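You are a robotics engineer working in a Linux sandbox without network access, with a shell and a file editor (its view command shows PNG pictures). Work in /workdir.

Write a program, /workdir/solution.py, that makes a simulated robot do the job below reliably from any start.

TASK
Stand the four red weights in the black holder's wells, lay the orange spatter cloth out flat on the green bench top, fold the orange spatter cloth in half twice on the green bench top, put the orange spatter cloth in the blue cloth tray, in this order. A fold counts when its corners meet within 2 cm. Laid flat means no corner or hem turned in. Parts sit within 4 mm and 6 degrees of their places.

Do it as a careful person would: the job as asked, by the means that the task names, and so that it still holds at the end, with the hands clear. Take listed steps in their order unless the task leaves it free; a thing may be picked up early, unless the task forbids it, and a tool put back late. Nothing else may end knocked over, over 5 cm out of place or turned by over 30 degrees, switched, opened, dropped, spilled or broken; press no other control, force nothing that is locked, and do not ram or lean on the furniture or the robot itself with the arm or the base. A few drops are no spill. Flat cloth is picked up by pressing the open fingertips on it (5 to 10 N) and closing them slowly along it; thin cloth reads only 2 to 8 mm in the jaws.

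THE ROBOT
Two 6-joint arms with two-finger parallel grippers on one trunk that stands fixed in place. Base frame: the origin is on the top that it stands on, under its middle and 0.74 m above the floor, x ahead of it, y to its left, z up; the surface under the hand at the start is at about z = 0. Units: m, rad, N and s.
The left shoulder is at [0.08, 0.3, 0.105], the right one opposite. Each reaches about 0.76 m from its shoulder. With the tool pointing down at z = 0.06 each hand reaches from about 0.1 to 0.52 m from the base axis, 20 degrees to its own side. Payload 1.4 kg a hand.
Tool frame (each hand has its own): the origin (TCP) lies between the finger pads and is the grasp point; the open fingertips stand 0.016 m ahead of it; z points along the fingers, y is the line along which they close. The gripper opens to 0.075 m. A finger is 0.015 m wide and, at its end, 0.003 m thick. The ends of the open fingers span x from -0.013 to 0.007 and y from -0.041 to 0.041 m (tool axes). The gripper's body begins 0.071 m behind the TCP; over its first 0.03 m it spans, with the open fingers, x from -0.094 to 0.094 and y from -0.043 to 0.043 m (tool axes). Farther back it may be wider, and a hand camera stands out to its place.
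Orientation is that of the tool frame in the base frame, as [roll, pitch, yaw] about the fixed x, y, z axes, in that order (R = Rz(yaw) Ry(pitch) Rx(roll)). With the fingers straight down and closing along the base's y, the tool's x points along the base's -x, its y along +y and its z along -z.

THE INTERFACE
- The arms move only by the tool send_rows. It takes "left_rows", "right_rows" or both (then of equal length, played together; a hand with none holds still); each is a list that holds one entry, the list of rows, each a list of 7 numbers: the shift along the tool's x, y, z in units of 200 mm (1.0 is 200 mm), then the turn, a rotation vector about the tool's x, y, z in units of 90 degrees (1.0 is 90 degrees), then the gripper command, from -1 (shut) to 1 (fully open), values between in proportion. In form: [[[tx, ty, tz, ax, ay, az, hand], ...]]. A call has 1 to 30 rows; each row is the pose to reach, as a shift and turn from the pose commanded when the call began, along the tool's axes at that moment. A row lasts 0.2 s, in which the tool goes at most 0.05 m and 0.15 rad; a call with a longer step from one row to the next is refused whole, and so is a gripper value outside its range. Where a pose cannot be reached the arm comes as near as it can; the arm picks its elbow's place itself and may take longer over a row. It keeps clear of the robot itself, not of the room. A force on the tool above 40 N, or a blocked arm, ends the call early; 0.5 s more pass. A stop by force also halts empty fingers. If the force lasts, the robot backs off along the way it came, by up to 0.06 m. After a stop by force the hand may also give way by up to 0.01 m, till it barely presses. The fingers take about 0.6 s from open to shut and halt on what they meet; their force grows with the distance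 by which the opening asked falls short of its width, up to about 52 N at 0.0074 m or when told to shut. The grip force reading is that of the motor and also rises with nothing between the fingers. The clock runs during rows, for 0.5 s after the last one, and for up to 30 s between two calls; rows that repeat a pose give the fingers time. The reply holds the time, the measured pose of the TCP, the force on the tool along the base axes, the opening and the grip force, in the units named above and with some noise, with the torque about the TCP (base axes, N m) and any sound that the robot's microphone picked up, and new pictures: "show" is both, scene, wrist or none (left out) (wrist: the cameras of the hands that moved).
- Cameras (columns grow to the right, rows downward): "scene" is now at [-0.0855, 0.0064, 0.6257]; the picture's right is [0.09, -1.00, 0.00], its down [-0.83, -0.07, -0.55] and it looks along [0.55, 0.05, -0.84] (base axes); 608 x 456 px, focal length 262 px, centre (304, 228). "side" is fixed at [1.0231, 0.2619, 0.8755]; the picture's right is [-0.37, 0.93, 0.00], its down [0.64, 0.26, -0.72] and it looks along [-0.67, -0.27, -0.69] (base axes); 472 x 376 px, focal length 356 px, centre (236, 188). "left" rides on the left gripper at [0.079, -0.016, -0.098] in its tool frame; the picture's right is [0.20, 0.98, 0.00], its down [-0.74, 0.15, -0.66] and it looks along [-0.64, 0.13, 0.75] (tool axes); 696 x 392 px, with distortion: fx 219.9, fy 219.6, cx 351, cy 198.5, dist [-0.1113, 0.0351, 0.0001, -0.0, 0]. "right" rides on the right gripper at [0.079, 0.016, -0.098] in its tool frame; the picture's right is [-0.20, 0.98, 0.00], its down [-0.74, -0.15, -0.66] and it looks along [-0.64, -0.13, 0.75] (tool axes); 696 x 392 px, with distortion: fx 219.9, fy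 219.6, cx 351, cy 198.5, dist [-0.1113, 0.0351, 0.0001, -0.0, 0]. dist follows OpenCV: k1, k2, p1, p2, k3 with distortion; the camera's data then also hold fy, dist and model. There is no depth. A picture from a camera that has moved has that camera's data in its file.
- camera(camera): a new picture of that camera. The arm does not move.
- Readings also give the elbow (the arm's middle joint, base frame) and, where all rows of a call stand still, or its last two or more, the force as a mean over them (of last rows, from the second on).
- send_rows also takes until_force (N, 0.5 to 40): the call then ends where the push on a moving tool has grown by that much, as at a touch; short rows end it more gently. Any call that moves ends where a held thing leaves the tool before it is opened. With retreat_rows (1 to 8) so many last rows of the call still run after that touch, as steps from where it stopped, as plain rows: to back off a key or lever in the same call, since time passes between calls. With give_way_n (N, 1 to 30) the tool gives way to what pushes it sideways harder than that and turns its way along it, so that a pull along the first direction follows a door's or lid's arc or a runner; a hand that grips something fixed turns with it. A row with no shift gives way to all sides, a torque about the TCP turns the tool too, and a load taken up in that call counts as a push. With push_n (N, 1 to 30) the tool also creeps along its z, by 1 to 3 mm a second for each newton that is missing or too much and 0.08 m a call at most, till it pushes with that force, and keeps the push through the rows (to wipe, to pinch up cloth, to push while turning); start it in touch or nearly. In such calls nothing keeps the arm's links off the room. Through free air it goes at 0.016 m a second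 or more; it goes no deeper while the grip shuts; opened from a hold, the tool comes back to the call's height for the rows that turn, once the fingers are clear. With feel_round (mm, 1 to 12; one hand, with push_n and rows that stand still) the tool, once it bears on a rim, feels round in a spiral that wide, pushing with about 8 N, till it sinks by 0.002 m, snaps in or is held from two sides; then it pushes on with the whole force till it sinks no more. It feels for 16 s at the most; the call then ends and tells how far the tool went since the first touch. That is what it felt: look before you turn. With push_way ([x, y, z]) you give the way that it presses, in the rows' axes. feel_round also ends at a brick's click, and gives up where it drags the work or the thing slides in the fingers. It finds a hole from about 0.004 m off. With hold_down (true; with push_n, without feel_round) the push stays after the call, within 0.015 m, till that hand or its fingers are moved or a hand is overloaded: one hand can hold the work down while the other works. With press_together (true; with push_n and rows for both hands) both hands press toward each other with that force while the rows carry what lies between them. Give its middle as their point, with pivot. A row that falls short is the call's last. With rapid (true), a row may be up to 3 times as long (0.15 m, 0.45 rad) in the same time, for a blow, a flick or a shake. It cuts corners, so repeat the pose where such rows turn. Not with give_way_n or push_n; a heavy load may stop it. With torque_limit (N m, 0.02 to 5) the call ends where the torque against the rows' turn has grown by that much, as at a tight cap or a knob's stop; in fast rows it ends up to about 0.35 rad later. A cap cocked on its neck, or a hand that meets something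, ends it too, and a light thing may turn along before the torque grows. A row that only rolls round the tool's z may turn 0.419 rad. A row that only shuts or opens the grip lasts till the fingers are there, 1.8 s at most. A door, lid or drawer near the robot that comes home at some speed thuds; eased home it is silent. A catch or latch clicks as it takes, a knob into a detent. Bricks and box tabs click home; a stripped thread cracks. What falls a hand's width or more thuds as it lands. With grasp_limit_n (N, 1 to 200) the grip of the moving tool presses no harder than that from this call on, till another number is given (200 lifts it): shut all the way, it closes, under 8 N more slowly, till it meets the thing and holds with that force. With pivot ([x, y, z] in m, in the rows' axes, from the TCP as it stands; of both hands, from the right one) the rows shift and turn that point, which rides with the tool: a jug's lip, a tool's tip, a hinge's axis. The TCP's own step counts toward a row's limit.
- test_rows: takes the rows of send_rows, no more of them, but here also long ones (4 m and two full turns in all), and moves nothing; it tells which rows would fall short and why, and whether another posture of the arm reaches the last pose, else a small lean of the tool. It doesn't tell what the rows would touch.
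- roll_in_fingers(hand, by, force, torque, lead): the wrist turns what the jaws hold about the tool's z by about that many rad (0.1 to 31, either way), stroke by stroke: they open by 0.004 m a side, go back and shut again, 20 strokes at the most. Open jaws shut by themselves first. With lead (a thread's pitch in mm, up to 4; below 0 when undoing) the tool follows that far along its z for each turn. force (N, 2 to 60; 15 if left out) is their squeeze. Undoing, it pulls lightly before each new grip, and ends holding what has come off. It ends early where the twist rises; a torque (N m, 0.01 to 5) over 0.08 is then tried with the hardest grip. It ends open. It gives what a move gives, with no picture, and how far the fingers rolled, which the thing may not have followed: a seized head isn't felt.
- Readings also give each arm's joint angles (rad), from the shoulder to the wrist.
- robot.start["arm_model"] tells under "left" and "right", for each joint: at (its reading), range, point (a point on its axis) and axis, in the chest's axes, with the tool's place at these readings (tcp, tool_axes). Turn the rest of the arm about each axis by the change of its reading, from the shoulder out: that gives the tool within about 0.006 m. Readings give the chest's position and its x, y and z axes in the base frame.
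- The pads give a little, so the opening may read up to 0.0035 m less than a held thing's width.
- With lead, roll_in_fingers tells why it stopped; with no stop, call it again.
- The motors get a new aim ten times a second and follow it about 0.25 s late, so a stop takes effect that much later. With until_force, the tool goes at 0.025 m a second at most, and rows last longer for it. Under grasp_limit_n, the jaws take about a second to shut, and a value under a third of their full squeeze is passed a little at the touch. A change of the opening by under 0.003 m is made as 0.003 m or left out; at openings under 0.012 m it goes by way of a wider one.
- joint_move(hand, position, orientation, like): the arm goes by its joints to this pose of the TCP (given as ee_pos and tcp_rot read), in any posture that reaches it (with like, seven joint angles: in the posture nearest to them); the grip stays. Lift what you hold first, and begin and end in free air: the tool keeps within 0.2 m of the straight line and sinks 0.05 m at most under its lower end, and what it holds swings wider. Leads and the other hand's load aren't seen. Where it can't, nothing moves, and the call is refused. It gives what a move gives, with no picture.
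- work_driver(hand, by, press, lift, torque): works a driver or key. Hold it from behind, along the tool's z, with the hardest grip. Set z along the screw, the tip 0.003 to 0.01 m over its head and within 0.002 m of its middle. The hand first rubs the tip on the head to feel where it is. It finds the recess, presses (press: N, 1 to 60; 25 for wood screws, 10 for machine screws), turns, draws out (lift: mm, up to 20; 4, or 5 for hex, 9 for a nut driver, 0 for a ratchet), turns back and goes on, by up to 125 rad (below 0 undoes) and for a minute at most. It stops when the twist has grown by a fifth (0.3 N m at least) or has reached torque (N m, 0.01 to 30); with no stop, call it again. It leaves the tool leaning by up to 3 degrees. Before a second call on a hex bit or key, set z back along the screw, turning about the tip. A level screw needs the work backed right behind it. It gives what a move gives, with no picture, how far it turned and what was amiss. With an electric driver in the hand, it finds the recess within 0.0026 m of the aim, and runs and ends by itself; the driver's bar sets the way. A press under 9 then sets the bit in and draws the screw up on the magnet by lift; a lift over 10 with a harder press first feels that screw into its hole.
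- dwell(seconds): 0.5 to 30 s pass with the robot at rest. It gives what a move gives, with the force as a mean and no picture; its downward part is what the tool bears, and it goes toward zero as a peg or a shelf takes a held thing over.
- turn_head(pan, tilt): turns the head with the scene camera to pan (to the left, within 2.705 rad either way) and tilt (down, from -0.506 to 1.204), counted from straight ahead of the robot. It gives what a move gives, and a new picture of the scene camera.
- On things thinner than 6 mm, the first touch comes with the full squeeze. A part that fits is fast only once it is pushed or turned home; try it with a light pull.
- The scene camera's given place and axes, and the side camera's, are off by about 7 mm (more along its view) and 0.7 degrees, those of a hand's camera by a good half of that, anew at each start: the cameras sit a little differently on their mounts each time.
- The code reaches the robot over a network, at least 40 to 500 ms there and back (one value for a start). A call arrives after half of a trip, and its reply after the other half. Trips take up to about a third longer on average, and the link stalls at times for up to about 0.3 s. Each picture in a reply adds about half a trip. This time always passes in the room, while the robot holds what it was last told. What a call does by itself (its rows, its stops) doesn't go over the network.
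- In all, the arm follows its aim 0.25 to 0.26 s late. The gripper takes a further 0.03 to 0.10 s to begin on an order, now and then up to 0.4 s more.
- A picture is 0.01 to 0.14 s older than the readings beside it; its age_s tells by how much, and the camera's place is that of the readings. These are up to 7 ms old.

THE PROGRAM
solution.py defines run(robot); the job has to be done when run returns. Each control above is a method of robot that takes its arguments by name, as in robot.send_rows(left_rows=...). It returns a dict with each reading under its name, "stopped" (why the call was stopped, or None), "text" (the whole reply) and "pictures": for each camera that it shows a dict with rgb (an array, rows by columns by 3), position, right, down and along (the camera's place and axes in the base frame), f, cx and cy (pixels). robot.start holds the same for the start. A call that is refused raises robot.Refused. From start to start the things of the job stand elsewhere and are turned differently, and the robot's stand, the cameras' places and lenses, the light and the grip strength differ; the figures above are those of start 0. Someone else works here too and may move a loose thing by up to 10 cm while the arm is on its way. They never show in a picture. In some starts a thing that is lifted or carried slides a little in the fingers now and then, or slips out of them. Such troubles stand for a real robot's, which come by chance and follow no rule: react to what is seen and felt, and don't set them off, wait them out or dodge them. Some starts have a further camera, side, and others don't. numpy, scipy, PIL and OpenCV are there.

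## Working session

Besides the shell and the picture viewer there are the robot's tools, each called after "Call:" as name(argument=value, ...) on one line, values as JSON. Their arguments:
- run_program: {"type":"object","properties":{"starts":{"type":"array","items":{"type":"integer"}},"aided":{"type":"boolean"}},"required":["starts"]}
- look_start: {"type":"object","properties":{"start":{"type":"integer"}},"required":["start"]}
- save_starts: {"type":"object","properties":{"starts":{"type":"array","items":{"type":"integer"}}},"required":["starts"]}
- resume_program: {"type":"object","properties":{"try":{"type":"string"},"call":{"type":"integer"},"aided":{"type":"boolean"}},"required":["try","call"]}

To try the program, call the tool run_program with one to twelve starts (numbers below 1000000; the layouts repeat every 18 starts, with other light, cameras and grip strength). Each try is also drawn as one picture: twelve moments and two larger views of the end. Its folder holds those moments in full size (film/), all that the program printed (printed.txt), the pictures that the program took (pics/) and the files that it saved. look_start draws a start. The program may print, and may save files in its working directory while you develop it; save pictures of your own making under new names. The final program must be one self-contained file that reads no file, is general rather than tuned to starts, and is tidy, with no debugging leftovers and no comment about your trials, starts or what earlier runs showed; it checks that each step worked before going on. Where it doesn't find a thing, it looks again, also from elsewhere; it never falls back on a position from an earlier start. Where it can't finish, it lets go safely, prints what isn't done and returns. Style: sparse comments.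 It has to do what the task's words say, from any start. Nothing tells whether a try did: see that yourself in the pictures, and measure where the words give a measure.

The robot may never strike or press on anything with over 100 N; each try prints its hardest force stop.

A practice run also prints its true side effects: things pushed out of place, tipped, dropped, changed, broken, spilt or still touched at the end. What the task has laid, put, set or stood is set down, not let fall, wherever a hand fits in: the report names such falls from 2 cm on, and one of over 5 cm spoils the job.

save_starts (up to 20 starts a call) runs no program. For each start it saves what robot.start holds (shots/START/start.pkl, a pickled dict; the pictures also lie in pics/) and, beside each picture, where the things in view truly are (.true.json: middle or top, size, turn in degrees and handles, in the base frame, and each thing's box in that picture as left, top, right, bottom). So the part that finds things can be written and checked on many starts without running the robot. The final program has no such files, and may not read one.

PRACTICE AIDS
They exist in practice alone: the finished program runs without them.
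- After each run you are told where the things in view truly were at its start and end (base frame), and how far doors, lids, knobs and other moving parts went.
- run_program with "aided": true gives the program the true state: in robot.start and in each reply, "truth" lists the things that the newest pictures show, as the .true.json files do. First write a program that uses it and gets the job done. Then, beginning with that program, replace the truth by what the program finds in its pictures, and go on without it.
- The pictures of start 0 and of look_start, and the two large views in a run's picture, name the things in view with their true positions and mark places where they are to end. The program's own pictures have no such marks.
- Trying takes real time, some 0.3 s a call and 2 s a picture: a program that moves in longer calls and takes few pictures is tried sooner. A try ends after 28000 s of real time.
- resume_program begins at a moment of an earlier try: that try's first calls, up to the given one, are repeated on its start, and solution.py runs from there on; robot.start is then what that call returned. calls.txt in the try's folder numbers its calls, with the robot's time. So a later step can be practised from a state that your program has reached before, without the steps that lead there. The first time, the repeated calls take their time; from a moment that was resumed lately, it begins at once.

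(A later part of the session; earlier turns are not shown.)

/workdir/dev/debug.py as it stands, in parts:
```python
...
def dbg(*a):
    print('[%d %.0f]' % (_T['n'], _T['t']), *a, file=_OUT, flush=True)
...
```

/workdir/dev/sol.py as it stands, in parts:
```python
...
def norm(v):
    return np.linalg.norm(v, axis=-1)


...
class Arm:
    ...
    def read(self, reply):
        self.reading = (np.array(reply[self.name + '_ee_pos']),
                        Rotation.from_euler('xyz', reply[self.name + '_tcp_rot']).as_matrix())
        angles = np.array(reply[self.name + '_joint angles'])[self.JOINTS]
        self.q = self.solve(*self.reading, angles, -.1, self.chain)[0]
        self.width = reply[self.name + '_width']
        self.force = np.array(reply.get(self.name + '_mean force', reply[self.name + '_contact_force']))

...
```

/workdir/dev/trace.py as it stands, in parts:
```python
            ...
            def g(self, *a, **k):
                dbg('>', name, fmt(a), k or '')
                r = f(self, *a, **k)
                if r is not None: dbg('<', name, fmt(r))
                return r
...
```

```bash
cd /workdir; cat src/3_setup.py; cat dev/e_stow.py dev/e_all.py dev/e_nospread.py dev/resume.py dev/trace.py
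```

```text
# ---------------------------------------------------------------- calibration and survey

FINGERTIPS = np.array([[.0065, -.0395, TIP], [.0065, .0395, TIP]])


class Bench:
    """Where the holder and the tray stand, and the calibration that rests on them."""

    def __init__(self, rig):
        self.rig = rig
        self.view = self.holder = self.tray = self.edge = self.holder_arm = self.tray_arm = None
        self.tray_seen = False

    def calibrate(self):
        rig = self.rig
        for arm in rig.arms:
            p = arm.pose[0]
            rig.anchor(arm, at(p, .14), tool(arm.heading(p), .2))
        for heading, tilt in ((1.45, 1.), (1.1, .9), (1.7, 1.1)):
            rig.park(*rig.arms, heading=heading)
            view = View(rig.call('turn_head', pan=0., tilt=tilt)['pictures']['scene'])
            if self.calibrate_scene(view) and self.calibrate_lenses() and self.calibrate_arms():
                return
        raise Unfinished('the holder and the tray could not be measured')

    def calibrate_scene(self, view):
        rough = find_box(view, HOLDER), find_box(view, TRAY)
        if rough[0] is None or rough[1] is None:
            return False

        def sights(x):
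            seen = view.corrected(x[:6])
            boxes = [(HOLDER, x[6:9]), (TRAY, x[9:])] + [(PLATE, at(arm.base - .001, 0)) for arm in self.rig.arms]
            return [(seen, box_outline(box, pose, view.place)) for box, pose in boxes]

        spread = np.r_[[.012] * 3, .007, .007, .012, [.03, .03, .1] * 2]
        x, counts = fit_outlines(sights, np.r_[np.zeros(6), rough[0], rough[1]], spread, (8, 4, 2))
        self.rig.scene_error, self.holder, self.tray = x[:6], x[6:9], x[9:]
        self.view = view.corrected(x[:6])
        self.holder_arm, self.tray_arm = sorted(self.rig.arms, key=lambda arm: norm(arm.base - self.holder[:2]))
        self.edge = self.far_edge(self.view)
        return min(counts[:2]) >= 25

    @staticmethod
    def far_edge(view):
        chart = Chart(view, 0., .002, (.3, -.25), (.85, .25))
        green = cv2.morphologyEx((chart['green'] > .5).astype(np.uint8), cv2.MORPH_OPEN, np.ones((7, 7)))
        return chart.low[0] + chart.cell * np.percentile((green * np.arange(green.shape[1])).max(1), 60)

    def plain_views(self, arm):
        """Poses in which both fingertips stand out against the bench or the tray, the best first."""
        chart = Chart(self.view)
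        headings, reaches = (x.ravel() for x in np.meshgrid(np.arange(-1.3, .55, .1) * -arm.side, np.arange(.2, .37, .02)))
        out = towards(headings).T
        spots = arm.base + reaches[:, None] * out
        room = np.min([sum(chart.room(chart[colour] > .5, spots + .03 * out + side * across(out))
                           for colour in ('green', 'blue')) for side in (-.06, .06)], 0)
        return [(at(spots[k], .075), tool(headings[k])) for k in np.argsort(-room)]

    def calibrate_lenses(self):
        rig = self.rig
        waiting = {arm: self.plain_views(arm) for arm in rig.arms}
        for k in (0, 4, 12):
            rig.move({arm: rig.route(arm, *poses[k]) for arm, poses in waiting.items()}, look=True)
            waiting = {arm: poses for arm, poses in waiting.items() if not self.calibrate_lens(arm, rig.views[arm])}
            if not waiting:
                return True
        return False

    @staticmethod
    def calibrate_lens(arm, view):
        tips = view.hand[0] + FINGERTIPS @ view.hand[1].T
        pixels = [find_fingertip(view, expected) for expected in view.project(tips)]
        if pixels[0] is None or pixels[1] is None:
            return False
        fit = least_squares(lambda x: np.r_[(view.project(tips - x) - pixels).ravel(), 80 * x], np.zeros(3))
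        if np.abs(fit.fun).max() > 2.5:
            return False
        arm.lens_place = arm.lens_place + view.hand[1].T @ fit.x
        return True

    def calibrate_arms(self):
        rig = self.rig
        targets = {self.tray_arm: (TRAY, self.tray), self.holder_arm: (HOLDER, self.holder)}
        views = {arm: [] for arm in rig.arms}
        for back, aside, z, lean, swivel in ((.04, -.03, .12, .1, .7), (.03, 0, .1, 0., 0.), (.01, 0, .1, .45, 0.),
                                             (.04, .08, .12, .1, -.8)):
            plans = {}
            for arm, (_, pose) in targets.items():
                out = unit(pose[:2] - arm.base)
                reach = np.clip(norm(pose[:2] - arm.base) - back, .19, .33)
                p = at(arm.base + reach * out - arm.side * aside * across(out), z)
                R = tool(arm.heading(p), lean, -arm.side * swivel)
                plans[arm] = [Step(p, R)] if views[arm] else rig.route(arm, p, R)
            rig.move(plans, look=True, rest=2)
            for arm in rig.arms:
                views[arm].append(rig.views[arm])
        return all([self.calibrate_joints(arm, views[arm], *targets[arm]) for arm in rig.arms])

    @staticmethod
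    def calibrate_joints(arm, views, box, pose):
        eyes = []
        for view in views:
            view.mount(arm)
            eyes.append(view.place)

        def sights(x):
            for view, eye in zip(views, eyes):
                view.mount(arm, x[:9])
                yield view, box_outline(box, x[9:], eye)

        spread = np.r_[.012, .01, .01, .06, .04, .04, [.004] * 3, .0012, .0012, .004]
        x, counts = fit_outlines(sights, np.r_[np.zeros(9), pose], spread, (14, 8, 4, 2), search=40)
        if sorted(counts)[1] < 18:
            return False
        arm.error = x[:9]
        return True

    def survey(self):
        """A scene picture, in which the holder and the tray are found anew if they have moved."""
        view = self.view = self.rig.look()
        holder, tray = (self.follow(view, box, pose) for box, pose in self.boxes)
        self.tray_seen = tray is not None
        self.holder, self.tray = self.holder if holder is None else holder, tray if self.tray_seen else self.tray
        return view

    @staticmethod
    def follow(view, box, pose):
        def fit(guess):
            x, counts = fit_outlines(lambda x: [(view, box_outline(box, x, view.place))], guess, np.array([.01, .01, .05]), (4, 2))
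            return x, counts[0]

        x, count = fit(pose)
        rough = find_box(view, box) if count < 40 else None
        if rough is not None:
            elsewhere, more = fit(rough)
            if more > max(25, count + 10):
                return elsewhere
        if count < 15:
            return None
        return x if count >= 25 and norm(x[:2] - pose[:2]) > .003 else pose

    @property
    def wells(self):
        return wells_of(self.holder)

    @property
    def boxes(self):
        return (HOLDER, self.holder), (TRAY, self.tray)

    @property
    def obstacles(self):
        return [(self.holder, WELL_PITCH + KNOB_WIDTH, .052), (self.tray, TRAY.top[0], TRAY.height)]

    def room(self, points):
        return min(outside(pose, box.top[0], points).min() for box, pose in self.boxes)

    def lane(self, margin, more_at_holder=0.):
        """The range of y between the holder and the tray, less a margin on each side as far as there is room."""
        spans = sorted(square(pose, pose[2], box.top + 2 * more_at_holder * (box is HOLDER))[:, 1].tolist() for box, pose in self.boxes)
        low, high = max(spans[0]), min(spans[1])
        return min(low + margin, (low + high) / 2), max(high - margin, (low + high) / 2)
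def _stow(self, sheet):
    rig, hands, bench, arm = self.rig, self.hands, self.bench, self.bench.tray_arm
    def step(point, way, height, tilt=0., pace=.02):
        upright = hands.upright(arm, point, bearing(way) - arm.side * np.pi / 2)
        options = [turn(at(across(way), 0) * -less) @ upright for less in np.linspace(tilt, 0, 6)]
        R = next((R for R in options if arm.reaches(hands.touching(point, R, height), R)), upright)
        return Step(hands.touching(point, R, height), R, press=0., pace=pace)
    c0 = tcloth()[0]; order = np.argsort(-c0[:, 2])
    def go(t, *s):
        rig.go(arm, *s); snap(rig, t, ('scene', 'side')); m = 1000 * (tcloth()[0] - c0)[order, :2]
        dbg('   SLIP', t, np.round(m - m[-1]).astype(int).tolist(), 'width', arm.width)
    lead = towards(self.closed_side)
    point = sheet.centre + (np.sort((sheet.corners - sheet.centre) @ lead)[2:].mean() - INSET) * lead
    R = step(point, lead, 0.).R
    view = hands.hover({arm: (point, R)}, .06)[arm]
    point = point - sheet.drift(view, bench.boxes)
    hands.pinch({arm: (point, R)}, JAW, (FORCE,), widths=(.001, .03))
    way, tray = towards(self.way_in), bench.tray[:2]
    go('up', step(point + .02 * lead, lead, .035, .3, .01), step(tray - .21 * way, way, .1, .6), step(tray - .16 * way, way, .135, .6))
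    go('rim', step(tray - .1 * way, way, .13, .6))
    go('shut', step(tray - .05 * way, way, .09, .6))
    go('low', step(tray - .01 * way, way, .045, .6), step(tray + (END - .012) * way, way, .014, .6, .012))
    go('down', step(tray + END * way, way, .006, 0., .006), Step(press=7., rows=2))
    go('open', Step(arm.goal[0] + at(PULL * way, 0), jaw=OUT, rows=10))
    go('off', Step(press=0.), Step(arm.goal[0] + .06 * UP, pace=.015))
    rig.park(arm); v, p = self.find(); Sheet(v, p); snap(rig, 'end', ('side',)); raise Unfinished('enough')
Cloth.stow = _stow
INSET, JAW, FORCE, PULL, OUT, END = .052, OPEN, 20., .034, OPEN, .027
_ci = Cloth.__init__
def _ci2(self, *a): _ci(self, *a); self.closed_side = 1.57
Cloth.__init__ = _ci2
trace(Weights, 'fetch', 'seat', 'check', 'set_aside', 'search', 'straighten', 'pull_out')
trace(Cloth, 'set_down', 'shift', 'draw', 'spread', 'hem_corners', 'take_tip', 'take', 'take_far_end', 'take_apex', 'lay_out', 'fold', 'turn_strip', 'lay_fold', 'stow', 'draw_back', 'line_up')
trace(Hands, 'stretch', 'let_go', 'slide')
_sinit = Stopped.__init__
def _si(self, *a): _sinit(self, *a); dbg('!! Stopped', *a)
Stopped.__init__ = _si
def _found(self, r):
    tag('find f%d' % self.folds)
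    _LOG[-1]['extra'] = dict(edge=self.bench.edge, folds=self.folds, holder=self.bench.holder, tray=self.bench.tray)
    c, o = tcloth()
    if c is not None:
        d = norm(c[:, None] - c)
        t = truth('tray'); dbg('   TRAYAT', self.bench.tray, t and t[0].get('top'))
        dbg('   TRUE', np.round(c, 3).tolist(), o, 'gaps', np.round(np.sort(d[np.triu_indices(4, 1)]) * 1000).astype(int))
after(Cloth, 'find', _found)
after(Sheet, '__init__', lambda s, r, v, p: dbg('   SHEET c', s.centre, 'yaw %.2f' % s.yaw, 'd', s.depths, 'w', s.widths, 'flaw %.4f' % s.flaw, 'area %.3f' % (p.area / CLOTH_SIDE ** 2)))
after(Hands, 'stretch', lambda s, r, *a: snap(s.rig, 'stretch %.3f' % r))
after(Hands, 'hover', lambda s, r, *a: tag('hover'))
def _pinched(self, arms):
    dbg('   held', [(a.name, round(a.width, 4)) for a in arms])
before(Hands, 'confirm', _pinched)
def _grips(self, grips, *a, **k):
    c, o = tcloth()
    for arm, (p, R) in grips.items():
        dbg('   PINCH', arm.name, p, 'head %.2f' % bearing(-R[:, 0]), 'z', R[:, 2], '' if c is None else np.round(norm(c[:, :2] - p), 3))
before(Hands, 'pinch', _grips)
_lk = Rig.look
def _look(self, arm=None):
    import sys
    r = _lk(self, arm); n = sys._getframe(1).f_code.co_name
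    if n != 'survey':
        tag(n); c, o = tcloth()
        if c is not None: dbg('   true', n, np.round(c, 3).tolist())
    return r
Rig.look = _look
after(Bench, 'calibrate', lambda b, r: dbg('CAL holder', b.holder, 'tray', b.tray, 'edge', b.edge, [(a.name, np.round(np.degrees(a.error[:6]), 1).tolist()) for a in b.rig.arms]))
after(Weights, 'stand_all', lambda w, r: dbg('WEIGHTS', [np.round(t['centre'], 4).tolist() for t in truth('weight')], w.bench.wells.round(4).tolist()))
_n = [0]
def _limit(self, *a):
    _n[0] += 1
    if _n[0] > LIMIT or _T['t'] > TMAX: raise Unfinished('debug limit')
before(Cloth, 'advance', _limit)
LIMIT = 30; TMAX = 800
after(Cloth, 'lay_out', lambda *a: 0)
_nh = Cloth.near_hem
def _near(patch, y):
    h = _nh(patch, y); dbg('   hem', np.round(h * 1000).astype(int), 'area %.2f' % (patch.area / CLOTH_SIDE ** 2)); return h
Cloth.near_hem = staticmethod(_near)
_dr = Sheet.drift
def _drift(self, view, boxes):
    try: alt = _dr(self, view, [])
    except Stopped: alt = None
    r = _dr(self, view, boxes); dbg('   DRIFT', r, 'cloth only', alt, 'hand', view.hand[0]); return r
Sheet.drift = _drift
after(Sheet, 'turned_in', lambda s, r, v, k: dbg('   TURNED', k, round(1000 * r)))
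def _caller(names):
    import sys
    f = sys._getframe()
    while f:
        if f.f_code.co_name in names: return f.f_code.co_name
        f = f.f_back
def _touched(self, r, grips, *a):
    for arm, (p, R) in grips.items():
        q, Q = arm.pose; dbg('   PRESSED', arm.name, 'miss', np.round(1000 * (p - (q + self.toe(Q))[:2]), 1), 'aim shift', np.round(1000 * (r[arm][0] - p), 1))
after(Hands, 'press_on', _touched)
after(Cloth, 'misses', lambda s, r, sheet: (tag('pressed'), dbg('   MISSES', {a.name: np.round(1000 * m, 1).tolist() for a, m in r.items()})))
def _surveyed(self, r):
    if _caller(('stow',)):
        tag('stow'); t = truth('tray'); dbg('   TRAY', self.tray, self.tray_seen, t and t[0].get('top'), 'width', self.tray_arm.width)
        if STOWSNAP: snap(self.rig, 'stow', ('side', 'left'))
after(Bench, 'survey', _surveyed); STOWSNAP = False
def _pinch_done(self, r, *a, **k):
    if _caller(('fold', 'stow')): snap(self.rig, 'pinched')
after(Hands, 'pinch', _pinch_done)
before(Cloth, 'lay_fold', lambda s, *a: snap(s.rig, 'hanging'))
def _resumed_run(robot):
    rig, bench = resumed(robot); cloth = Cloth(rig, bench); cloth.folds = _STATE['extra'].get('folds', 0)
    for a in rig.arms: a.adrift = False
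    global TMAX; TMAX += _T['t']
    try: cloth.put_away(); print('Done.')
    except Unfinished as e: print(e)
run = guarded(_resumed_run if '_STATE' in globals() else run)
def _stop(self, *a): raise Unfinished('enough')
Cloth.spread = _stop
_sd = Cloth.set_down
def _sd2(self):
    _sd(self); self.find()
    if self.mishaps >= 2: raise Unfinished('enough')
Cloth.set_down = _sd2
"""usage: resume.py TRY CALL files...   builds solution.py with the state after that call embedded"""
import sys, pickle, base64, zlib, subprocess, numpy as np
d, n = '/workdir/runs/' + sys.argv[1], int(sys.argv[2])
L = pickle.load(open(d + '/log.pkl', 'rb'))
e = [e for e in L['log'] if e['n'] == n][0]
def plain(x):
    if isinstance(x, dict): return {k: plain(v) for k, v in x.items() if k not in ('rgb', 'text')}
    if isinstance(x, (list, tuple)): return [plain(v) for v in x]
    if isinstance(x, np.ndarray): return x.tolist()
    if isinstance(x, np.generic): return x.item()
    return x
# the aim is updated after the call returns: take the state logged at the beginning of the next call if there is one
nxt = [x for x in L['log'] if x['n'] == n + 1]
arms = e.get('after') or (nxt[0]['arms'] if nxt and nxt[0]['name'] == 'camera' else e['arms'])
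assert e['name'] == 'camera' or 'after' in e or (nxt and nxt[0]['name'] == 'camera'), 'resume at a camera call'
st = plain(dict(start=L['start'], arms=arms, scene_error=e['scene_error'], holder=L['holder'], tray=L['tray'], n=n, extra=e.get('extra', {})))
open('/workdir/dev/_state.py', 'w').write('\n_STATE = ' + repr(st) + '''
_START = _STATE['start']
def resumed(robot):
    class R: start = _START
    rig = Rig(R); rig.robot = robot
    for a in rig.arms:
        for k, v in _STATE['arms'][a.name].items():
            setattr(a, k, tuple(np.array(x) for x in v) if k == 'aim' else np.array(v) if isinstance(v, list) else v)
    rig.scene_error = np.array(_STATE['scene_error']); _T['n'] = _STATE['n']
    b = Bench(rig); b.holder, b.tray = np.array(_STATE['holder']), np.array(_STATE['tray'])
    b.holder_arm, b.tray_arm = sorted(rig.arms, key=lambda arm: norm(arm.base - b.holder[:2]))
    b.view = rig.look(); b.edge = _STATE['extra'].get('edge') or b.far_edge(b.view)
    for a in rig.arms: a.obstacles = b.obstacles
    return rig, b
''')
subprocess.run(['/workdir/dev/build.sh', 'dev/_state.py'] + sys.argv[3:])
def trace(cls, *names):
    def fmt(x):
        if isinstance(x, View): return 'view'
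        if isinstance(x, Arm): return x.name
        if isinstance(x, (list, tuple)): return '[' + ' '.join(fmt(y) for y in x[:6]) + ']'
        if isinstance(x, np.ndarray): return str(x) if x.size <= 12 else 'arr%s' % (x.shape,)
        if isinstance(x, float): return '%.4g' % x
        return '.' if isinstance(x, (Sheet, Patch, dict)) else str(x)[:60]
    for name in names:
        def make(f, name):
            def g(self, *a, **k):
                dbg('>', name, fmt(a), k or '')
                r = f(self, *a, **k)
                if r is not None: dbg('<', name, fmt(r))
                return r
            return g
        setattr(cls, name, make(getattr(cls, name), name))
_f = fit_outlines
def fit_outlines(*a, **k):
    x, c = _f(*a, **k); dbg('  fit', x, c); return x, c
_rec = Rig.rise
def _recover(self, *a, **k):
    import sys; dbg('RECOVER', sys.exc_info()[1]); return _rec(self, *a, **k)
Rig.rise = _recover
```

```bash
cd /workdir/dev; ls; cat t_folds.py t_layers.py; grep -h SLIP ../runs/05[1-4]*/dbg.txt; cat build.sh; cat debug.py 2>/dev/null | head -120
```

```text
_state.py
build.sh
cal.pkl
chain.py
cl.py
cs.sh
debug.py
e_all.py
e_c1.py
e_c10.py
e_c11.py
e_c12.py
e_c2.py
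e_c3.py
e_c4.py
e_c5.py
e_c6.py
e_c7.py
e_c8.py
e_c9.py
e_cal.py
e_fall.py
e_lim.py
e_map.py
e_map2.py
e_map3.py
e_nospread.py
e_p1.py
e_side.py
e_stow.py
e_w.py
e_x1.py
ed.py
kin.py
l.py
lay.py
lib0.py
mont.py
mt.py
off.py
resume.py
show.sh
sol.py
src_035
src_037
src_041
src_050
src_w_ok
sum.py
t1.py
t10.py
t2.py
t3.py
t4.py
t5.py
t6.py
t7.py
t8.py
t9.py
t_all.py
t_ap2.py
t_ap3.py
t_apex.py
t_big.py
t_bow.py
t_bow2.py
t_chk.py
t_chk2.py
t_col.py
t_corner.py
t_ctx.py
t_disc.py
t_dr.py
t_dr2.py
t_dr3.py
t_dr4.py
t_dr5.py
t_drift.py
t_f1.py
t_f2.py
t_fake.py
t_flat.py
t_folds.py
t_gap.py
t_gap2.py
t_grip.py
t_hand.py
t_heap2.py
t_heaps.py
t_hold.py
t_hover.py
t_kite.py
t_knot.py
t_layers.py
t_m.py
t_m2.py
t_nc.py
t_off.py
t_plan.py
t_post.py
t_prof.py
t_sc.py
t_seat.py
t_seen.py
t_seq.py
t_sheet.py
t_smoke.py
t_smoke2.py
t_stop.py
t_stow.py
t_tips.py
t_tips2.py
t_tips3.py
t_tmp.py
t_top.py
t_zoom.py
trace.py
truths.py
vis0.py
"""per fold: where the fingers pinched relative to the true corners, and the outcome"""
import sys,re,glob,ast
import numpy as np
np.set_printoptions(suppress=True,linewidth=220)
for d in sorted(sum((glob.glob('/workdir/runs/'+a) for a in sys.argv[1:]),[]),key=lambda d:int(d.split('start')[-1])):
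    L=open(d+'/dbg.txt').read().split('\n'); on=False
    for l in L:
        m=re.match(r'\[(\d+) (\d+)\]\s+(.*)',l)
        if not m: continue
        n,t,s=m.groups()
        if s.startswith('TRUE'):
            C=np.array(ast.literal_eval(s[5:s.index(']]')+2]))
            if on and 'pinched' in S:
                D=np.linalg.norm(C0[:,None,:2]-C0[None,:,:2],axis=-1); g=np.sort(D[np.triu_indices(4,1)])
                near=np.argsort(C0[:,0])[:2]; far=np.argsort(C0[:,0])[2:]
                near=near[np.argsort(-C0[near,1])]; far=far[np.argsort(-C0[far,1])]
                two=g[0]<.1
                print(d[-3:],n0,'F2' if two else 'F1','diag %d'%(1000*(g[5]-g[4])) if not two else '', 'miss',M,'held',H)
                for k in ('pressed','pinched','hanging'):
                    if k in S and k!='pressed':
                        c=S[k]; print('      ',k,'near moved',np.round(1000*(c-C0)[near,:2]).astype(int).tolist(),'far moved',np.round(1000*(c-C0)[far,:2]).astype(int).tolist()) if k=='pinched' else print('      ',k,'near-far',np.round(1000*(c[near]-c[far])).astype(int).tolist())
                print('       end near-far',np.round(1000*(C[near]-C[far])[:,:2]).astype(int).tolist())
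            on=False; C0=C; n0=n
        elif s.startswith('> fold'): on=True; P=[]; M=[]; S={}; H=None; DR=[]
        elif not on: continue
        elif s.startswith('PINCH'): P.append(np.array([float(x) for x in s.split('[')[-1].strip(']').split()]))
        elif s.startswith('MISSES'): M=list(ast.literal_eval(s[7:]).values())
        elif s.startswith('DRIFT'): DR.append([round(1000*float(x)) for x in s.split('[')[1].split(']')[0].split()])
        elif s.startswith('held') and H is None: H=re.findall(r'0\.\d+',s)
        elif s.startswith('true '): S[s.split()[1]]=np.array(ast.literal_eval(s[s.index('[['):s.index(']]')+2]))
"""strip / packet seen from above by the scene camera, contrast stretched, with true corners"""
from off import *
ims=[]
for d in sorted(sum((glob.glob('/workdir/runs/'+a) for a in sys.argv[1:]),[])):
    L=Log(d); last=0
    for i,e in enumerate(L.log):
        if 'extra' not in e: continue
        f=e['extra']['folds']
        if f>last:
            v=L.view(i,'scene'); C=np.array(L.truth('spatter',i)[0]['own_corners']); c=Patch(v).points.mean(0)
            ch=Chart(v,.002,.001,c-[.14,.25],c+[.14,.25]); im=cv2.remap(v.rgb,ch.pixels,None,cv2.INTER_CUBIC).astype(float)
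            m=ch['orange']>.9; g=im[...,0]+im[...,1]; md=np.median(g[m]); g=np.clip(128+(g-md)/md*600,0,255).astype(np.uint8)
            im=np.dstack([g]*3)
            for p in ch.cells(C[:,:2]): cv2.circle(im,tuple(p.astype(int)),2,(255,0,0),-1)
            ims.append(label(np.ascontiguousarray(im.transpose(1,0,2)[::-1,::-1]),'%s %d f%d'%(d[-3:],e['n'],f)))
        last=f
sheet([cv2.resize(i,None,fx=.75,fy=.75,interpolation=cv2.INTER_AREA) for i in ims[:24]],4)
[202 574]    SLIP rim [[-4, 6], [-1, 2], [0, 0], [0, 0]] width 0.0097
[205 578]    SLIP low [[0, 18], [4, 13], [3, 9], [0, 0]] width 0.0097
[208 582]    SLIP down [[-1, 18], [3, 13], [3, 8], [0, 0]] width 0.0097
[211 585]    SLIP open [[4, 17], [5, 13], [3, 9], [0, 0]] width 0.0749
[214 588]    SLIP off [[4, 16], [5, 12], [3, 8], [0, 0]] width 0.0749
[199 565]    SLIP shut [[0, 1], [0, 1], [0, 1], [0, 0]] width 0.016
[203 570]    SLIP up [[-4, 3], [-1, 0], [-1, 0], [0, 0]] width 0.0101
[206 574]    SLIP rim [[2, 11], [-1, 0], [0, 0], [0, 0]] width 0.0101
[209 578]    SLIP low [[7, 24], [3, 13], [4, 9], [0, 0]] width 0.0101
[212 582]    SLIP down [[7, 24], [2, 12], [3, 9], [0, 0]] width 0.0101
[215 585]    SLIP open [[8, 22], [3, 11], [3, 9], [0, 0]] width 0.0745
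[218 588]    SLIP off [[8, 22], [3, 11], [3, 9], [0, 0]] width 0.0749
[202 573]    SLIP up [[-1, -21], [5, -7], [4, -7], [0, 0]] width 0.0097
[205 576]    SLIP rim [[-3, 3], [0, 2], [0, 0], [0, 0]] width 0.0097
[208 579]    SLIP shut [[-1, 4], [3, 3], [1, 0], [0, 0]] width 0.0097
[211 582]    SLIP low [[1, 18], [3, 12], [1, 6], [0, 0]] width 0.0097
[214 586]    SLIP down [[0, 18], [3, 12], [1, 7], [0, 0]] width 0.0097
[217 590]    SLIP open [[4, 17], [4, 12], [2, 7], [0, 0]] width 0.0749
[220 593]    SLIP off [[4, 17], [4, 12], [2, 7], [0, 0]] width 0.0749
#!/bin/bash
cd /workdir; cat src/*.py > dev/sol.py
if [ -n "$1" ]; then cat src/*.py dev/debug.py "$@" > solution.py; else cat src/*.py > solution.py; fi
python3 -m py_compile solution.py && date


# ================================================================ development only
import pickle as _pk, time as _tm, traceback as _tb
_LOG = []; _OUT = open('dbg.txt', 'w'); _T = {'t': 0., 'truth': None, 'n': 0}
np.set_printoptions(suppress=True, linewidth=200, precision=4)
def dbg(*a):
    print('[%d %.0f]' % (_T['n'], _T['t']), *a, file=_OUT, flush=True)
def truth(word):
    return [t for t in (_T['truth'] or []) if word in t['name']]
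def tcloth():
    t = truth('spatter')
    return (np.array(t[0]['own_corners']), t[0]['lies_open']) if t else (None, None)
_call = Rig.call
def _logged(self, name, **kw):
    r = _call(self, name, **kw)
    _T['n'] += 1; _T['t'] = r.get('t', _T['t'])
    if r.get('truth'): _T['truth'] = r['truth']
    st = {a.name: dict(q=a.q, goal_q=a.goal_q, error=a.error, lens_place=a.lens_place, lens_turn=a.lens_turn, way=a.way, aim=a.aim, jaw=a.jaw, press=a.press) for a in self.arms}
    _LOG.append(dict(n=_T['n'], name=name, kw={k: v for k, v in kw.items() if not k.endswith('_rows')}, reply=r, arms=st, scene_error=self.scene_error, wall=_tm.time()))
    if r.get('stopped'): dbg('STOPPED', r['stopped'])
    for k in r:
        if 'out of reach' in k: dbg('REACH', k[:5], r[k])
    txt = r.get('text', '')
    for line in txt.split('\n'):
        if name not in ('camera', 'test_rows') and not line.startswith(('t:', 'left', 'right', 'chest', 'head', 'stopped')): dbg('TEXT', line)
    return r
Rig.call = _logged
def save_log(robot):
    _pk.dump(dict(start=robot.start, log=_LOG), open('log.pkl', 'wb'))
def guarded(f):
    def g(robot):
        _T['truth'] = robot.start.get('truth'); t0 = _tm.time()
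        try:
            f(robot)
        except Exception:
            dbg(_tb.format_exc()); print(_tb.format_exc()[-400:])
        finally:
            dbg('real', round(_tm.time() - t0)); save_log(robot)
    return g
_BENCH = []
_binit = Bench.__init__
def _bi(self, rig): _binit(self, rig); _BENCH.append(self)
Bench.__init__ = _bi
_save = save_log
def save_log(robot):
    b = _BENCH[-1] if _BENCH else None
    extra = dict(holder=b.holder, tray=b.tray) if b else {}
    _pk.dump(dict(start=globals().get('_START', robot.start), log=_LOG, **extra), open('log.pkl', 'wb'))

_play = Rig.play
def _played(self, tracks, *a):
    try: _play(self, tracks, *a)
    finally:
        _LOG[-1]['after'] = {a.name: dict(q=a.q, goal_q=a.goal_q, error=a.error, lens_place=a.lens_place, lens_turn=a.lens_turn, way=a.way, aim=a.aim, jaw=a.jaw, press=a.press) for a in self.arms}
    for a in tracks:
        if norm(a.pose[0] - a.goal[0]) > .014: dbg('SHORT', a.name, 'goal', a.goal[0], 'is', a.pose[0])
Rig.play = _played
def tag(t):
    _LOG[-1]['tag'] = '%d %s' % (_T['n'], t)
def snap(rig, t, cams=('scene',)):
    if not globals().get('SNAP', True): return
    views = rig.views
    for cam in cams:
        if cam == 'side' and 'side' not in globals().get('_START', rig.robot.start)['pictures']: continue
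        rig.call('camera', camera=cam); tag(t)
    rig.views = views
    c, o = tcloth()
    if c is not None: dbg('   true', t, np.round(c, 3).tolist(), o)
def after(cls, name, f):
    g = getattr(cls, name)
    def h(self, *a, **k):
        r = g(self, *a, **k); f(self, r, *a, **k); return r
    setattr(cls, name, h)
def before(cls, name, f):
    g = getattr(cls, name)
    def h(self, *a, **k):
        f(self, *a, **k); return g(self, *a, **k)
    setattr(cls, name, h)
```

```bash
cd /workdir/dev; python3 t_folds.py '055*' '050*' | grep -A3 ' F2 '; cat t_zoom.py; ls ../runs | tail -40
```

```text
144 163 F2  miss [] held ['0.0043', '0.0047']
       pinched near moved [[30, -2], [30, -2]] far moved [[-33, 1], [-33, 1]]
       hanging near-far [[-3, -5, 1], [-7, -1, -7]]
       end near-far [[-5, -6], [-1, -1]]
--
146 200 F2  miss [] held ['0.0118', '0.0044']
       pinched near moved [[26, -2], [28, -1]] far moved [[-28, -4], [-31, -2]]
       hanging near-far [[-19, 118, 39], [-20, -68, -45]]
       end near-far [[-25, 120], [61, -115]]
--
149 202 F2  miss [] held ['0.004', '0.004']
       pinched near moved [[38, -3], [44, -7]] far moved [[-35, -9], [-35, -9]]
       hanging near-far [[-6, 23, -39], [-26, 14, -40]]
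       end near-far [[33, 23], [32, 19]]
--
151 182 F2  miss [] held ['0.0044', '0.0048']
       pinched near moved [[28, -2], [29, -3]] far moved [[-36, 9], [-40, 10]]
       hanging near-far [[-20, -27, -31], [-10, -26, -44]]
       end near-far [[24, -26], [35, -27]]
--
152 243 F2  miss [] held ['0.0041', '0.0048']
       pinched near moved [[29, 3], [33, 4]] far moved [[-30, -7], [-21, -13]]
       hanging near-far [[-8, 0, -5], [-13, 27, 28]]
       end near-far [[-3, 7], [-32, 33]]
--
156 133 F2  miss [[-0.1, -4.1], [0.8, 2.5]] held ['0.0043', '0.0045']
       pinched near moved [[35, 1], [39, 3]] far moved [[-27, -8], [-33, -6]]
       hanging near-far [[-3, 3, 21], [-16, 14, 0]]
       end near-far [[-26, 6], [-3, 6]]
--
158 136 F2  miss [[-0.3, 1.2], [-1.1, -1.1]] held ['0.0035', '0.0051']
       pinched near moved [[31, 3], [39, 0]] far moved [[-37, 2], [-39, 2]]
       hanging near-far [[-4, 5, -2], [-24, 11, 11]]
       end near-far [[0, 6], [-17, 3]]
--
159 204 F2  miss [[0.6, 5.5], [-0.7, -6.0]] held ['0.0043', '0.0037']
       pinched near moved [[28, -10], [32, -7]] far moved [[-29, 2], [-31, 3]]
       hanging near-far [[-24, 4, 3], [-27, 12, 30]]
       end near-far [[-15, 8], [-26, 9]]
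--
160 194 F2  miss [[0.7, -4.6], [0.4, -0.7]] held ['0.0046', '0.0047']
       pinched near moved [[43, 11], [39, 10]] far moved [[-35, -5], [-28, -7]]
       hanging near-far [[-13, 19, 2], [3, 13, 30]]
       end near-far [[-8, 9], [-34, 14]]
--
161 282 F2  miss [[-0.7, 0.2], [-0.9, -1.1]] held ['0.0133', '0.0035']
       pinched near moved [[31, -13], [36, -10]] far moved [[-18, -5], [-21, -2]]
       hanging near-far [[-18, -7, 13], [-29, -3, 33]]
       end near-far [[-18, -14], [-32, -1]]
--
162 153 F2  miss [[0.8, -1.5], [0.8, -0.8]] held ['0.0063', '0.0114']
       pinched near moved [[33, -4], [33, -4]] far moved [[-37, 2], [-35, 3]]
       hanging near-far [[2, -8, 15], [-34, 48, -15]]
       end near-far [[-18, 2], [11, 86]]
--
162 242 F2  miss [[-0.1, 0.3], [-0.4, 0.9]] held ['0.0042', '0.0039']
       pinched near moved [[29, -3], [28, -2]] far moved [[-37, 0], [-38, 2]]
       hanging near-far [[-21, 6, -4], [0, 8, -10]]
       end near-far [[-1, 1], [6, 4]]
--
163 188 F2  miss [[-1.3, -2.4], [0.4, -5.7]] held ['0.0046', '0.0042']
       pinched near moved [[30, 0], [32, 0]] far moved [[-38, 12], [-39, 13]]
       hanging near-far [[-5, -5, 4], [-16, -22, 0]]
       end near-far [[-5, -4], [-4, -26]]
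--
164 134 F2  miss [[0.0, 0.7], [1.0, -3.8]] held ['0.0043', '0.0047']
       pinched near moved [[28, 4], [28, 4]] far moved [[-38, 3], [-38, 3]]
       hanging near-far [[-2, 0, 3], [-6, -2, -7]]
       end near-far [[-6, 2], [-2, 2]]
--
165 170 F2  miss [[-0.6, 0.2], [0.2, -1.0]] held ['0.0038', '0.0105']
       pinched near moved [[35, -3], [36, -2]] far moved [[-34, -1], [-31, 1]]
       hanging near-far [[-15, 107, -71], [-23, -62, 72]]
       end near-far [[83, 143], [-102, -119]]
--
166 176 F2  miss [[-0.6, 0.4], [0.7, 1.2]] held ['0.0055', '0.0051']
       pinched near moved [[44, 2], [38, 4]] far moved [[-37, 2], [-37, 2]]
       hanging near-far [[-7, 6, 19], [-14, 18, -8]]
       end near-far [[-17, 8], [3, 17]]
"""pictures cropped round the cloth: t_zoom.py DIR:lo:hi[:tags[:cams]] ... ; env HALF, COLS"""
from off import *
half=float(os.environ.get('HALF',.19)); S=int(os.environ.get('S',330)); ims=[]
for a in sys.argv[1:]:
    a=a.split(':'); L=Log('/workdir/runs/'+a[0]); pre=a[3] if len(a)>3 else ''; cams=a[4].split(',') if len(a)>4 else ('scene',)
    for cam in cams:
      for i,e in enumerate(L.log):
        if not int(a[1])<=e['n']<=int(a[2]) or pre and not any(p in e.get('tag','') for p in pre.split(',')): continue
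        if cam not in e['reply'].get('pictures',{}): continue
        v=L.view(i,cam); T=[t for t in e['reply'].get('truth',[]) if 'spatter' in t['name']]
        if not T: continue
        c=np.array(T[0]['centre']); u=v.project(c); r=half*v.focal[0]/((c-v.place)@v.axes[2]); k=S/2/r
        M=np.array([[k,0,S/2-k*u[0]],[0,k,S/2-k*u[1]]]); im=cv2.warpAffine(v.rgb,M,(S,S),flags=cv2.INTER_CUBIC)
        im=np.clip(im*(120/max(np.median(im[...,1]),60)),0,255).astype(np.uint8)
        P=v.project(np.array(T[0]['own_corners']))*k+M[:,2]
        if cam in('left','right'): im=im[::-1,::-1].copy(); P=S-1-P
        for j,p in enumerate(P):
            if np.abs(p).max()<3000: cv2.circle(im,tuple(p.astype(int)),1,(255,255,255),-1)
        ims.append(label(im,'%s %s'%(a[0].split('start')[1],e.get('tag',e['n']))))
sheet(ims[:24],int(os.environ.get('COLS',5)))
040_start139
040_start140
040_start143
041_start140
042_start140
043_start140
044_start140
045_start140
046_start140
047_start140
048_start140
049_start140
050_start144
050_start145
050_start146
050_start147
050_start148
050_start149
050_start150
050_start151
050_start152
050_start153
050_start154
050_start155
051_start144
052_start144
053_start144
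054_start144
055_start156
055_start157
055_start158
055_start159
055_start160
055_start161
055_start162
055_start163
055_start164
055_start165
055_start166
055_start168
```

```bash
cd /workdir/dev; cat > t_f3.py <<'E'
import sys,re,glob,ast
import numpy as np
np.set_printoptions(suppress=True,linewidth=220)
I=lambda x:np.round(1000*np.array(x)).astype(int).tolist()
for d in sorted(sum((glob.glob('/workdir/runs/'+a) for a in sys.argv[1:]),[]),key=lambda d:int(d.split('start')[-1])):
    L=open(d+'/dbg.txt').read().split('\n'); on=False; prev=None
    for l in L:
        m=re.match(r'\[(\d+) (\d+)\]\s+(.*)',l)
        if not m: continue
        n,t,s=m.groups()
        if s.startswith('TRUE'):
            C=np.array(ast.literal_eval(s[5:s.index(']]')+2]))
            if on and 'pinched' in S and 'hanging' in S:
                D=np.linalg.norm(C0[:,None,:2]-C0[None,:,:2],axis=-1); g=np.sort(D[np.triu_indices(4,1)])
                near=np.argsort(C0[:,0])[:2]; far=np.argsort(C0[:,0])[2:]
                if g[0]<.1:
                    near=near[np.argsort(-C0[near,2])]; far=far[np.argsort(-C0[far,2])]
                    o=np.r_[near,far]
                    u=C0[far,:2].mean(0)-C0[near,:2].mean(0); u/=np.linalg.norm(u); w=np.array([-u[1],u[0]]); mid=C0[:,:2].mean(0)
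                    print(d[-3:],n0,'held',H,' order near-top near-bot far-top far-bot',o, 'open side y %.2f'%mid[1])
                    print('    before along',I((C0[o,:2]-mid)@u),'across',I((C0[o,:2]-mid)@w),'z',I(C0[o,2]))
                    print('    pinch  along',I((S['pinched'][o,:2]-mid)@u))
                    h=S['hanging'][o]; print('    hang   z',I(h[:,2]-h[:,2].mean()),'y',I(h[:,1]-h[:,1].mean()),'x',I(h[:,0]-h[:,0].mean()),'mean z',I(h[:,2].mean()))
                    h=C[o]; print('    end    x',I(h[:,0]-h[:,0].mean()),'y',I(h[:,1]-h[:,1].mean()),'z',I(h[:,2]))
            on=False; C0=C; n0=n
        elif s.startswith('> fold'): on=True; S={}; H=None
        elif not on: continue
        elif s.startswith('held') and H is None: H=re.findall(r'0\.\d+',s)
        elif s.startswith('true '): S[s.split()[1]]=np.array(ast.literal_eval(s[s.index('[['):s.index(']]')+2]))
E
python3 t_f3.py '055*' '050*'; python3 t_zoom.py 055_start156:133:160:pinched,hanging,find 055_start159:204:230:pinched,hanging,find 055_start160:194:220:pinched,hanging,find 055_start166:176:200:pinched,hanging,find
```

```text
144 163 held ['0.0043', '0.0047']  order near-top near-bot far-top far-bot [2 3 1 0] open side y 0.16
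    before along [-206, -204, 203, 208] across [-1, 1, -1, 1] z [2, 1, 4, 2]
    pinch  along [-176, -174, 170, 175]
    hang   z [1, -4, 7, -5] y [-4, 1, -3, 6] x [-5, 0, 2, 3] mean z 68
    end    x [-2, 0, -1, 5] y [-2, -2, -1, 4] z [1, 3, 6, 5]
146 200 held ['0.0118', '0.0044']  order near-top near-bot far-top far-bot [2 3 0 1] open side y 0.16
    before along [-212, -201, 212, 201] across [-9, 9, -1, 1] z [1, 1, 5, 1]
    pinch  along [-184, -175, 181, 173]
    hang   z [-16, 13, 29, -26] y [-15, 39, 53, -79] x [-14, -6, 6, 13] mean z 42
    end    x [32, -14, -28, 11] y [-53, 55, 62, -65] z [5, 3, 4, 5]
149 202 held ['0.004', '0.004']  order near-top near-bot far-top far-bot [2 1 3 0] open side y -0.16
    before along [-205, -208, 207, 206] across [0, 0, 0, 0] z [3, 1, 4, 2]
    pinch  along [-161, -170, 172, 171]
    hang   z [-15, -24, 25, 15] y [7, 12, -7, -11] x [-13, -4, 14, 3] mean z 81
    end    x [12, 20, -20, -13] y [7, 14, -12, -9] z [1, 10, 6, 6]
151 182 held ['0.0044', '0.0048']  order near-top near-bot far-top far-bot [2 1 3 0] open side y 0.16
    before along [-207, -206, 204, 208] across [0, 0, -1, 1] z [4, 1, 3, 1]
    pinch  along [-178, -176, 163, 172]
    hang   z [-17, -20, 24, 14] y [-11, -15, 11, 16] x [-12, -3, 7, 8] mean z 76
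    end    x [14, 16, -19, -10] y [-12, -14, 13, 14] z [1, 4, 3, 1]
152 243 held ['0.0041', '0.0048']  order near-top near-bot far-top far-bot [0 3 1 2] open side y 0.16
    before along [-211, -201, 201, 210] across [0, 0, 2, -2] z [6, 5, 7, 6]
    pinch  along [-177, -171, 170, 189]
    hang   z [6, 6, 11, -22] y [10, 4, 4, -17] x [-10, -1, 7, 3] mean z 76
    end    x [-10, -8, -5, 22] y [12, 8, 1, -21] z [1, 3, 7, 5]
156 133 held ['0.0043', '0.0045']  order near-top near-bot far-top far-bot [2 1 3 0] open side y 0.16
    before along [-210, -204, 203, 211] across [-1, 1, 0, 0] z [3, 1, 4, 2]
    pinch  along [-171, -169, 169, 183]
    hang   z [6, 5, 6, -16] y [4, 4, -10, 1] x [-10, 1, 6, 4] mean z 70
    end    x [-7, -7, -4, 19] y [4, 3, -3, -4] z [1, 3, 6, 3]
158 136 held ['0.0035', '0.0051']  order near-top near-bot far-top far-bot [1 0 2 3] open side y -0.17
    before along [-203, -210, 210, 204] across [0, 0, -1, 1] z [4, 1, 7, 1]
    pinch  along [-164, -179, 171, 167]
    hang   z [12, -7, 1, -5] y [2, 6, -9, 1] x [-8, -7, 16, -3] mean z 77
    end    x [-13, 4, 4, 4] y [-1, 6, -4, 0] z [1, 1, 10, 2]
159 204 held ['0.0043', '0.0037']  order near-top near-bot far-top far-bot [3 0 1 2] open side y 0.16
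    before along [-199, -211, 200, 211] across [0, 0, 4, -4] z [3, 2, 17, 6]
    pinch  along [-167, -183, 170, 180]
    hang   z [20, -4, -7, -10] y [5, 3, -1, -7] x [-17, -9, 15, 10] mean z 78
    end    x [-18, -2, 13, 8] y [3, 5, -3, -6] z [1, 1, 12, 12]
160 194 held ['0.0046', '0.0047']  order near-top near-bot far-top far-bot [2 1 3 0] open side y 0.16
    before along [-208, -206, 205, 208] across [0, 0, 0, 0] z [5, 1, 3, 1]
    pinch  along [-165, -167, 170, 180]
    hang   z [5, 11, 3, -18] y [10, 6, -9, -7] x [-8, 2, 5, -1] mean z 74
    end    x [-7, -14, 1, 20] y [5, 7, -4, -7] z [1, 10, 4, 1]
161 282 held ['0.0133', '0.0035']  order near-top near-bot far-top far-bot [1 2 3 0] open side y 0.17
    before along [-197, -206, 198, 206] across [-6, 6, 8, -8] z [15, 3, 7, 4]
    pinch  along [-162, -176, 180, 185]
    hang   z [23, 0, -13, -10] y [-3, -2, 5, 0] x [-17, -6, 12, 12] mean z 74
    end    x [-22, -4, 14, 10] y [0, -7, 7, 1] z [1, 1, 2, 3]
162 153 held ['0.0063', '0.0114']  order near-top near-bot far-top far-bot [1 0 2 3] open side y -0.16
    before along [-205, -211, 211, 204] across [1, -1, 1, -1] z [3, 1, 4, 1]
    pinch  along [-172, -178, 174, 169]
    hang   z [38, -38, 22, -23] y [-55, 75, -47, 27] x [3, -19, 1, 15] mean z 44
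    end    x [-39, 35, -21, 24] y [-57, 102, -59, 16] z [1, 5, 1, 1]
162 242 held ['0.0042', '0.0039']  order near-top near-bot far-top far-bot [1 2 0 3] open side y -0.16
    before along [-203, -208, 206, 205] across [1, -1, 0, 0] z [6, 1, 3, 1]
    pinch  along [-174, -180, 169, 167]
    hang   z [2, -9, 6, 1] y [3, 5, -4, -4] x [-12, 1, 9, 1] mean z 68
    end    x [-4, 6, -3, 0] y [-1, 3, -2, -1] z [1, 4, 10, 7]
163 188 held ['0.0046', '0.0042']  order near-top near-bot far-top far-bot [1 0 3 2] open side y 0.16
    before along [-197, -208, 201, 203] across [-8, 8, -1, 1] z [6, 1, 4, 2]
    pinch  along [-165, -178, 161, 164]
    hang   z [4, -2, 4, -6] y [-16, 2, 6, 7] x [-7, -3, 9, 2] mean z 88
    end    x [-6, 2, -2, 7] y [-17, 3, 9, 7] z [2, 1, 10, 4]
164 134 held ['0.0043', '0.0047']  order near-top near-bot far-top far-bot [2 3 1 0] open side y 0.16
    before along [-206, -205, 204, 208] across [-1, 1, 0, 0] z [2, 1, 3, 1]
    pinch  along [-178, -177, 166, 170]
    hang   z [1, -3, 8, -6] y [-1, -1, 2, -1] x [-4, -1, 3, 2] mean z 78
    end    x [-4, 0, -2, 6] y [2, 0, 0, -2] z [1, 3, 5, 4]
165 170 held ['0.0038', '0.0105']  order near-top near-bot far-top far-bot [1 0 2 3] open side y -0.16
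    before along [-202, -209, 208, 203] across [0, 0, 2, -2] z [3, 2, 4, 1]
    pinch  along [-166, -175, 174, 172]
    hang   z [44, -43, 28, -28] y [-36, 59, -48, 26] x [0, -19, -4, 23] mean z 44
    end    x [-63, 54, -29, 39] y [-74, 86, -57, 45] z [1, 4, 1, 1]
166 176 held ['0.0055', '0.0051']  order near-top near-bot far-top far-bot [3 0 2 1] open side y -0.15
    before along [-207, -208, 207, 208] across [0, 0, -7, 7] z [4, 1, 1, 1]
    pinch  along [-163, -170, 170, 171]
    hang   z [13, -7, 1, -6] y [6, 6, -12, 0] x [-8, -3, 11, -1] mean z 71
    end    x [-12, 5, 2, 5] y [5, 7, -10, -3] z [1, 1, 1, 1]
```

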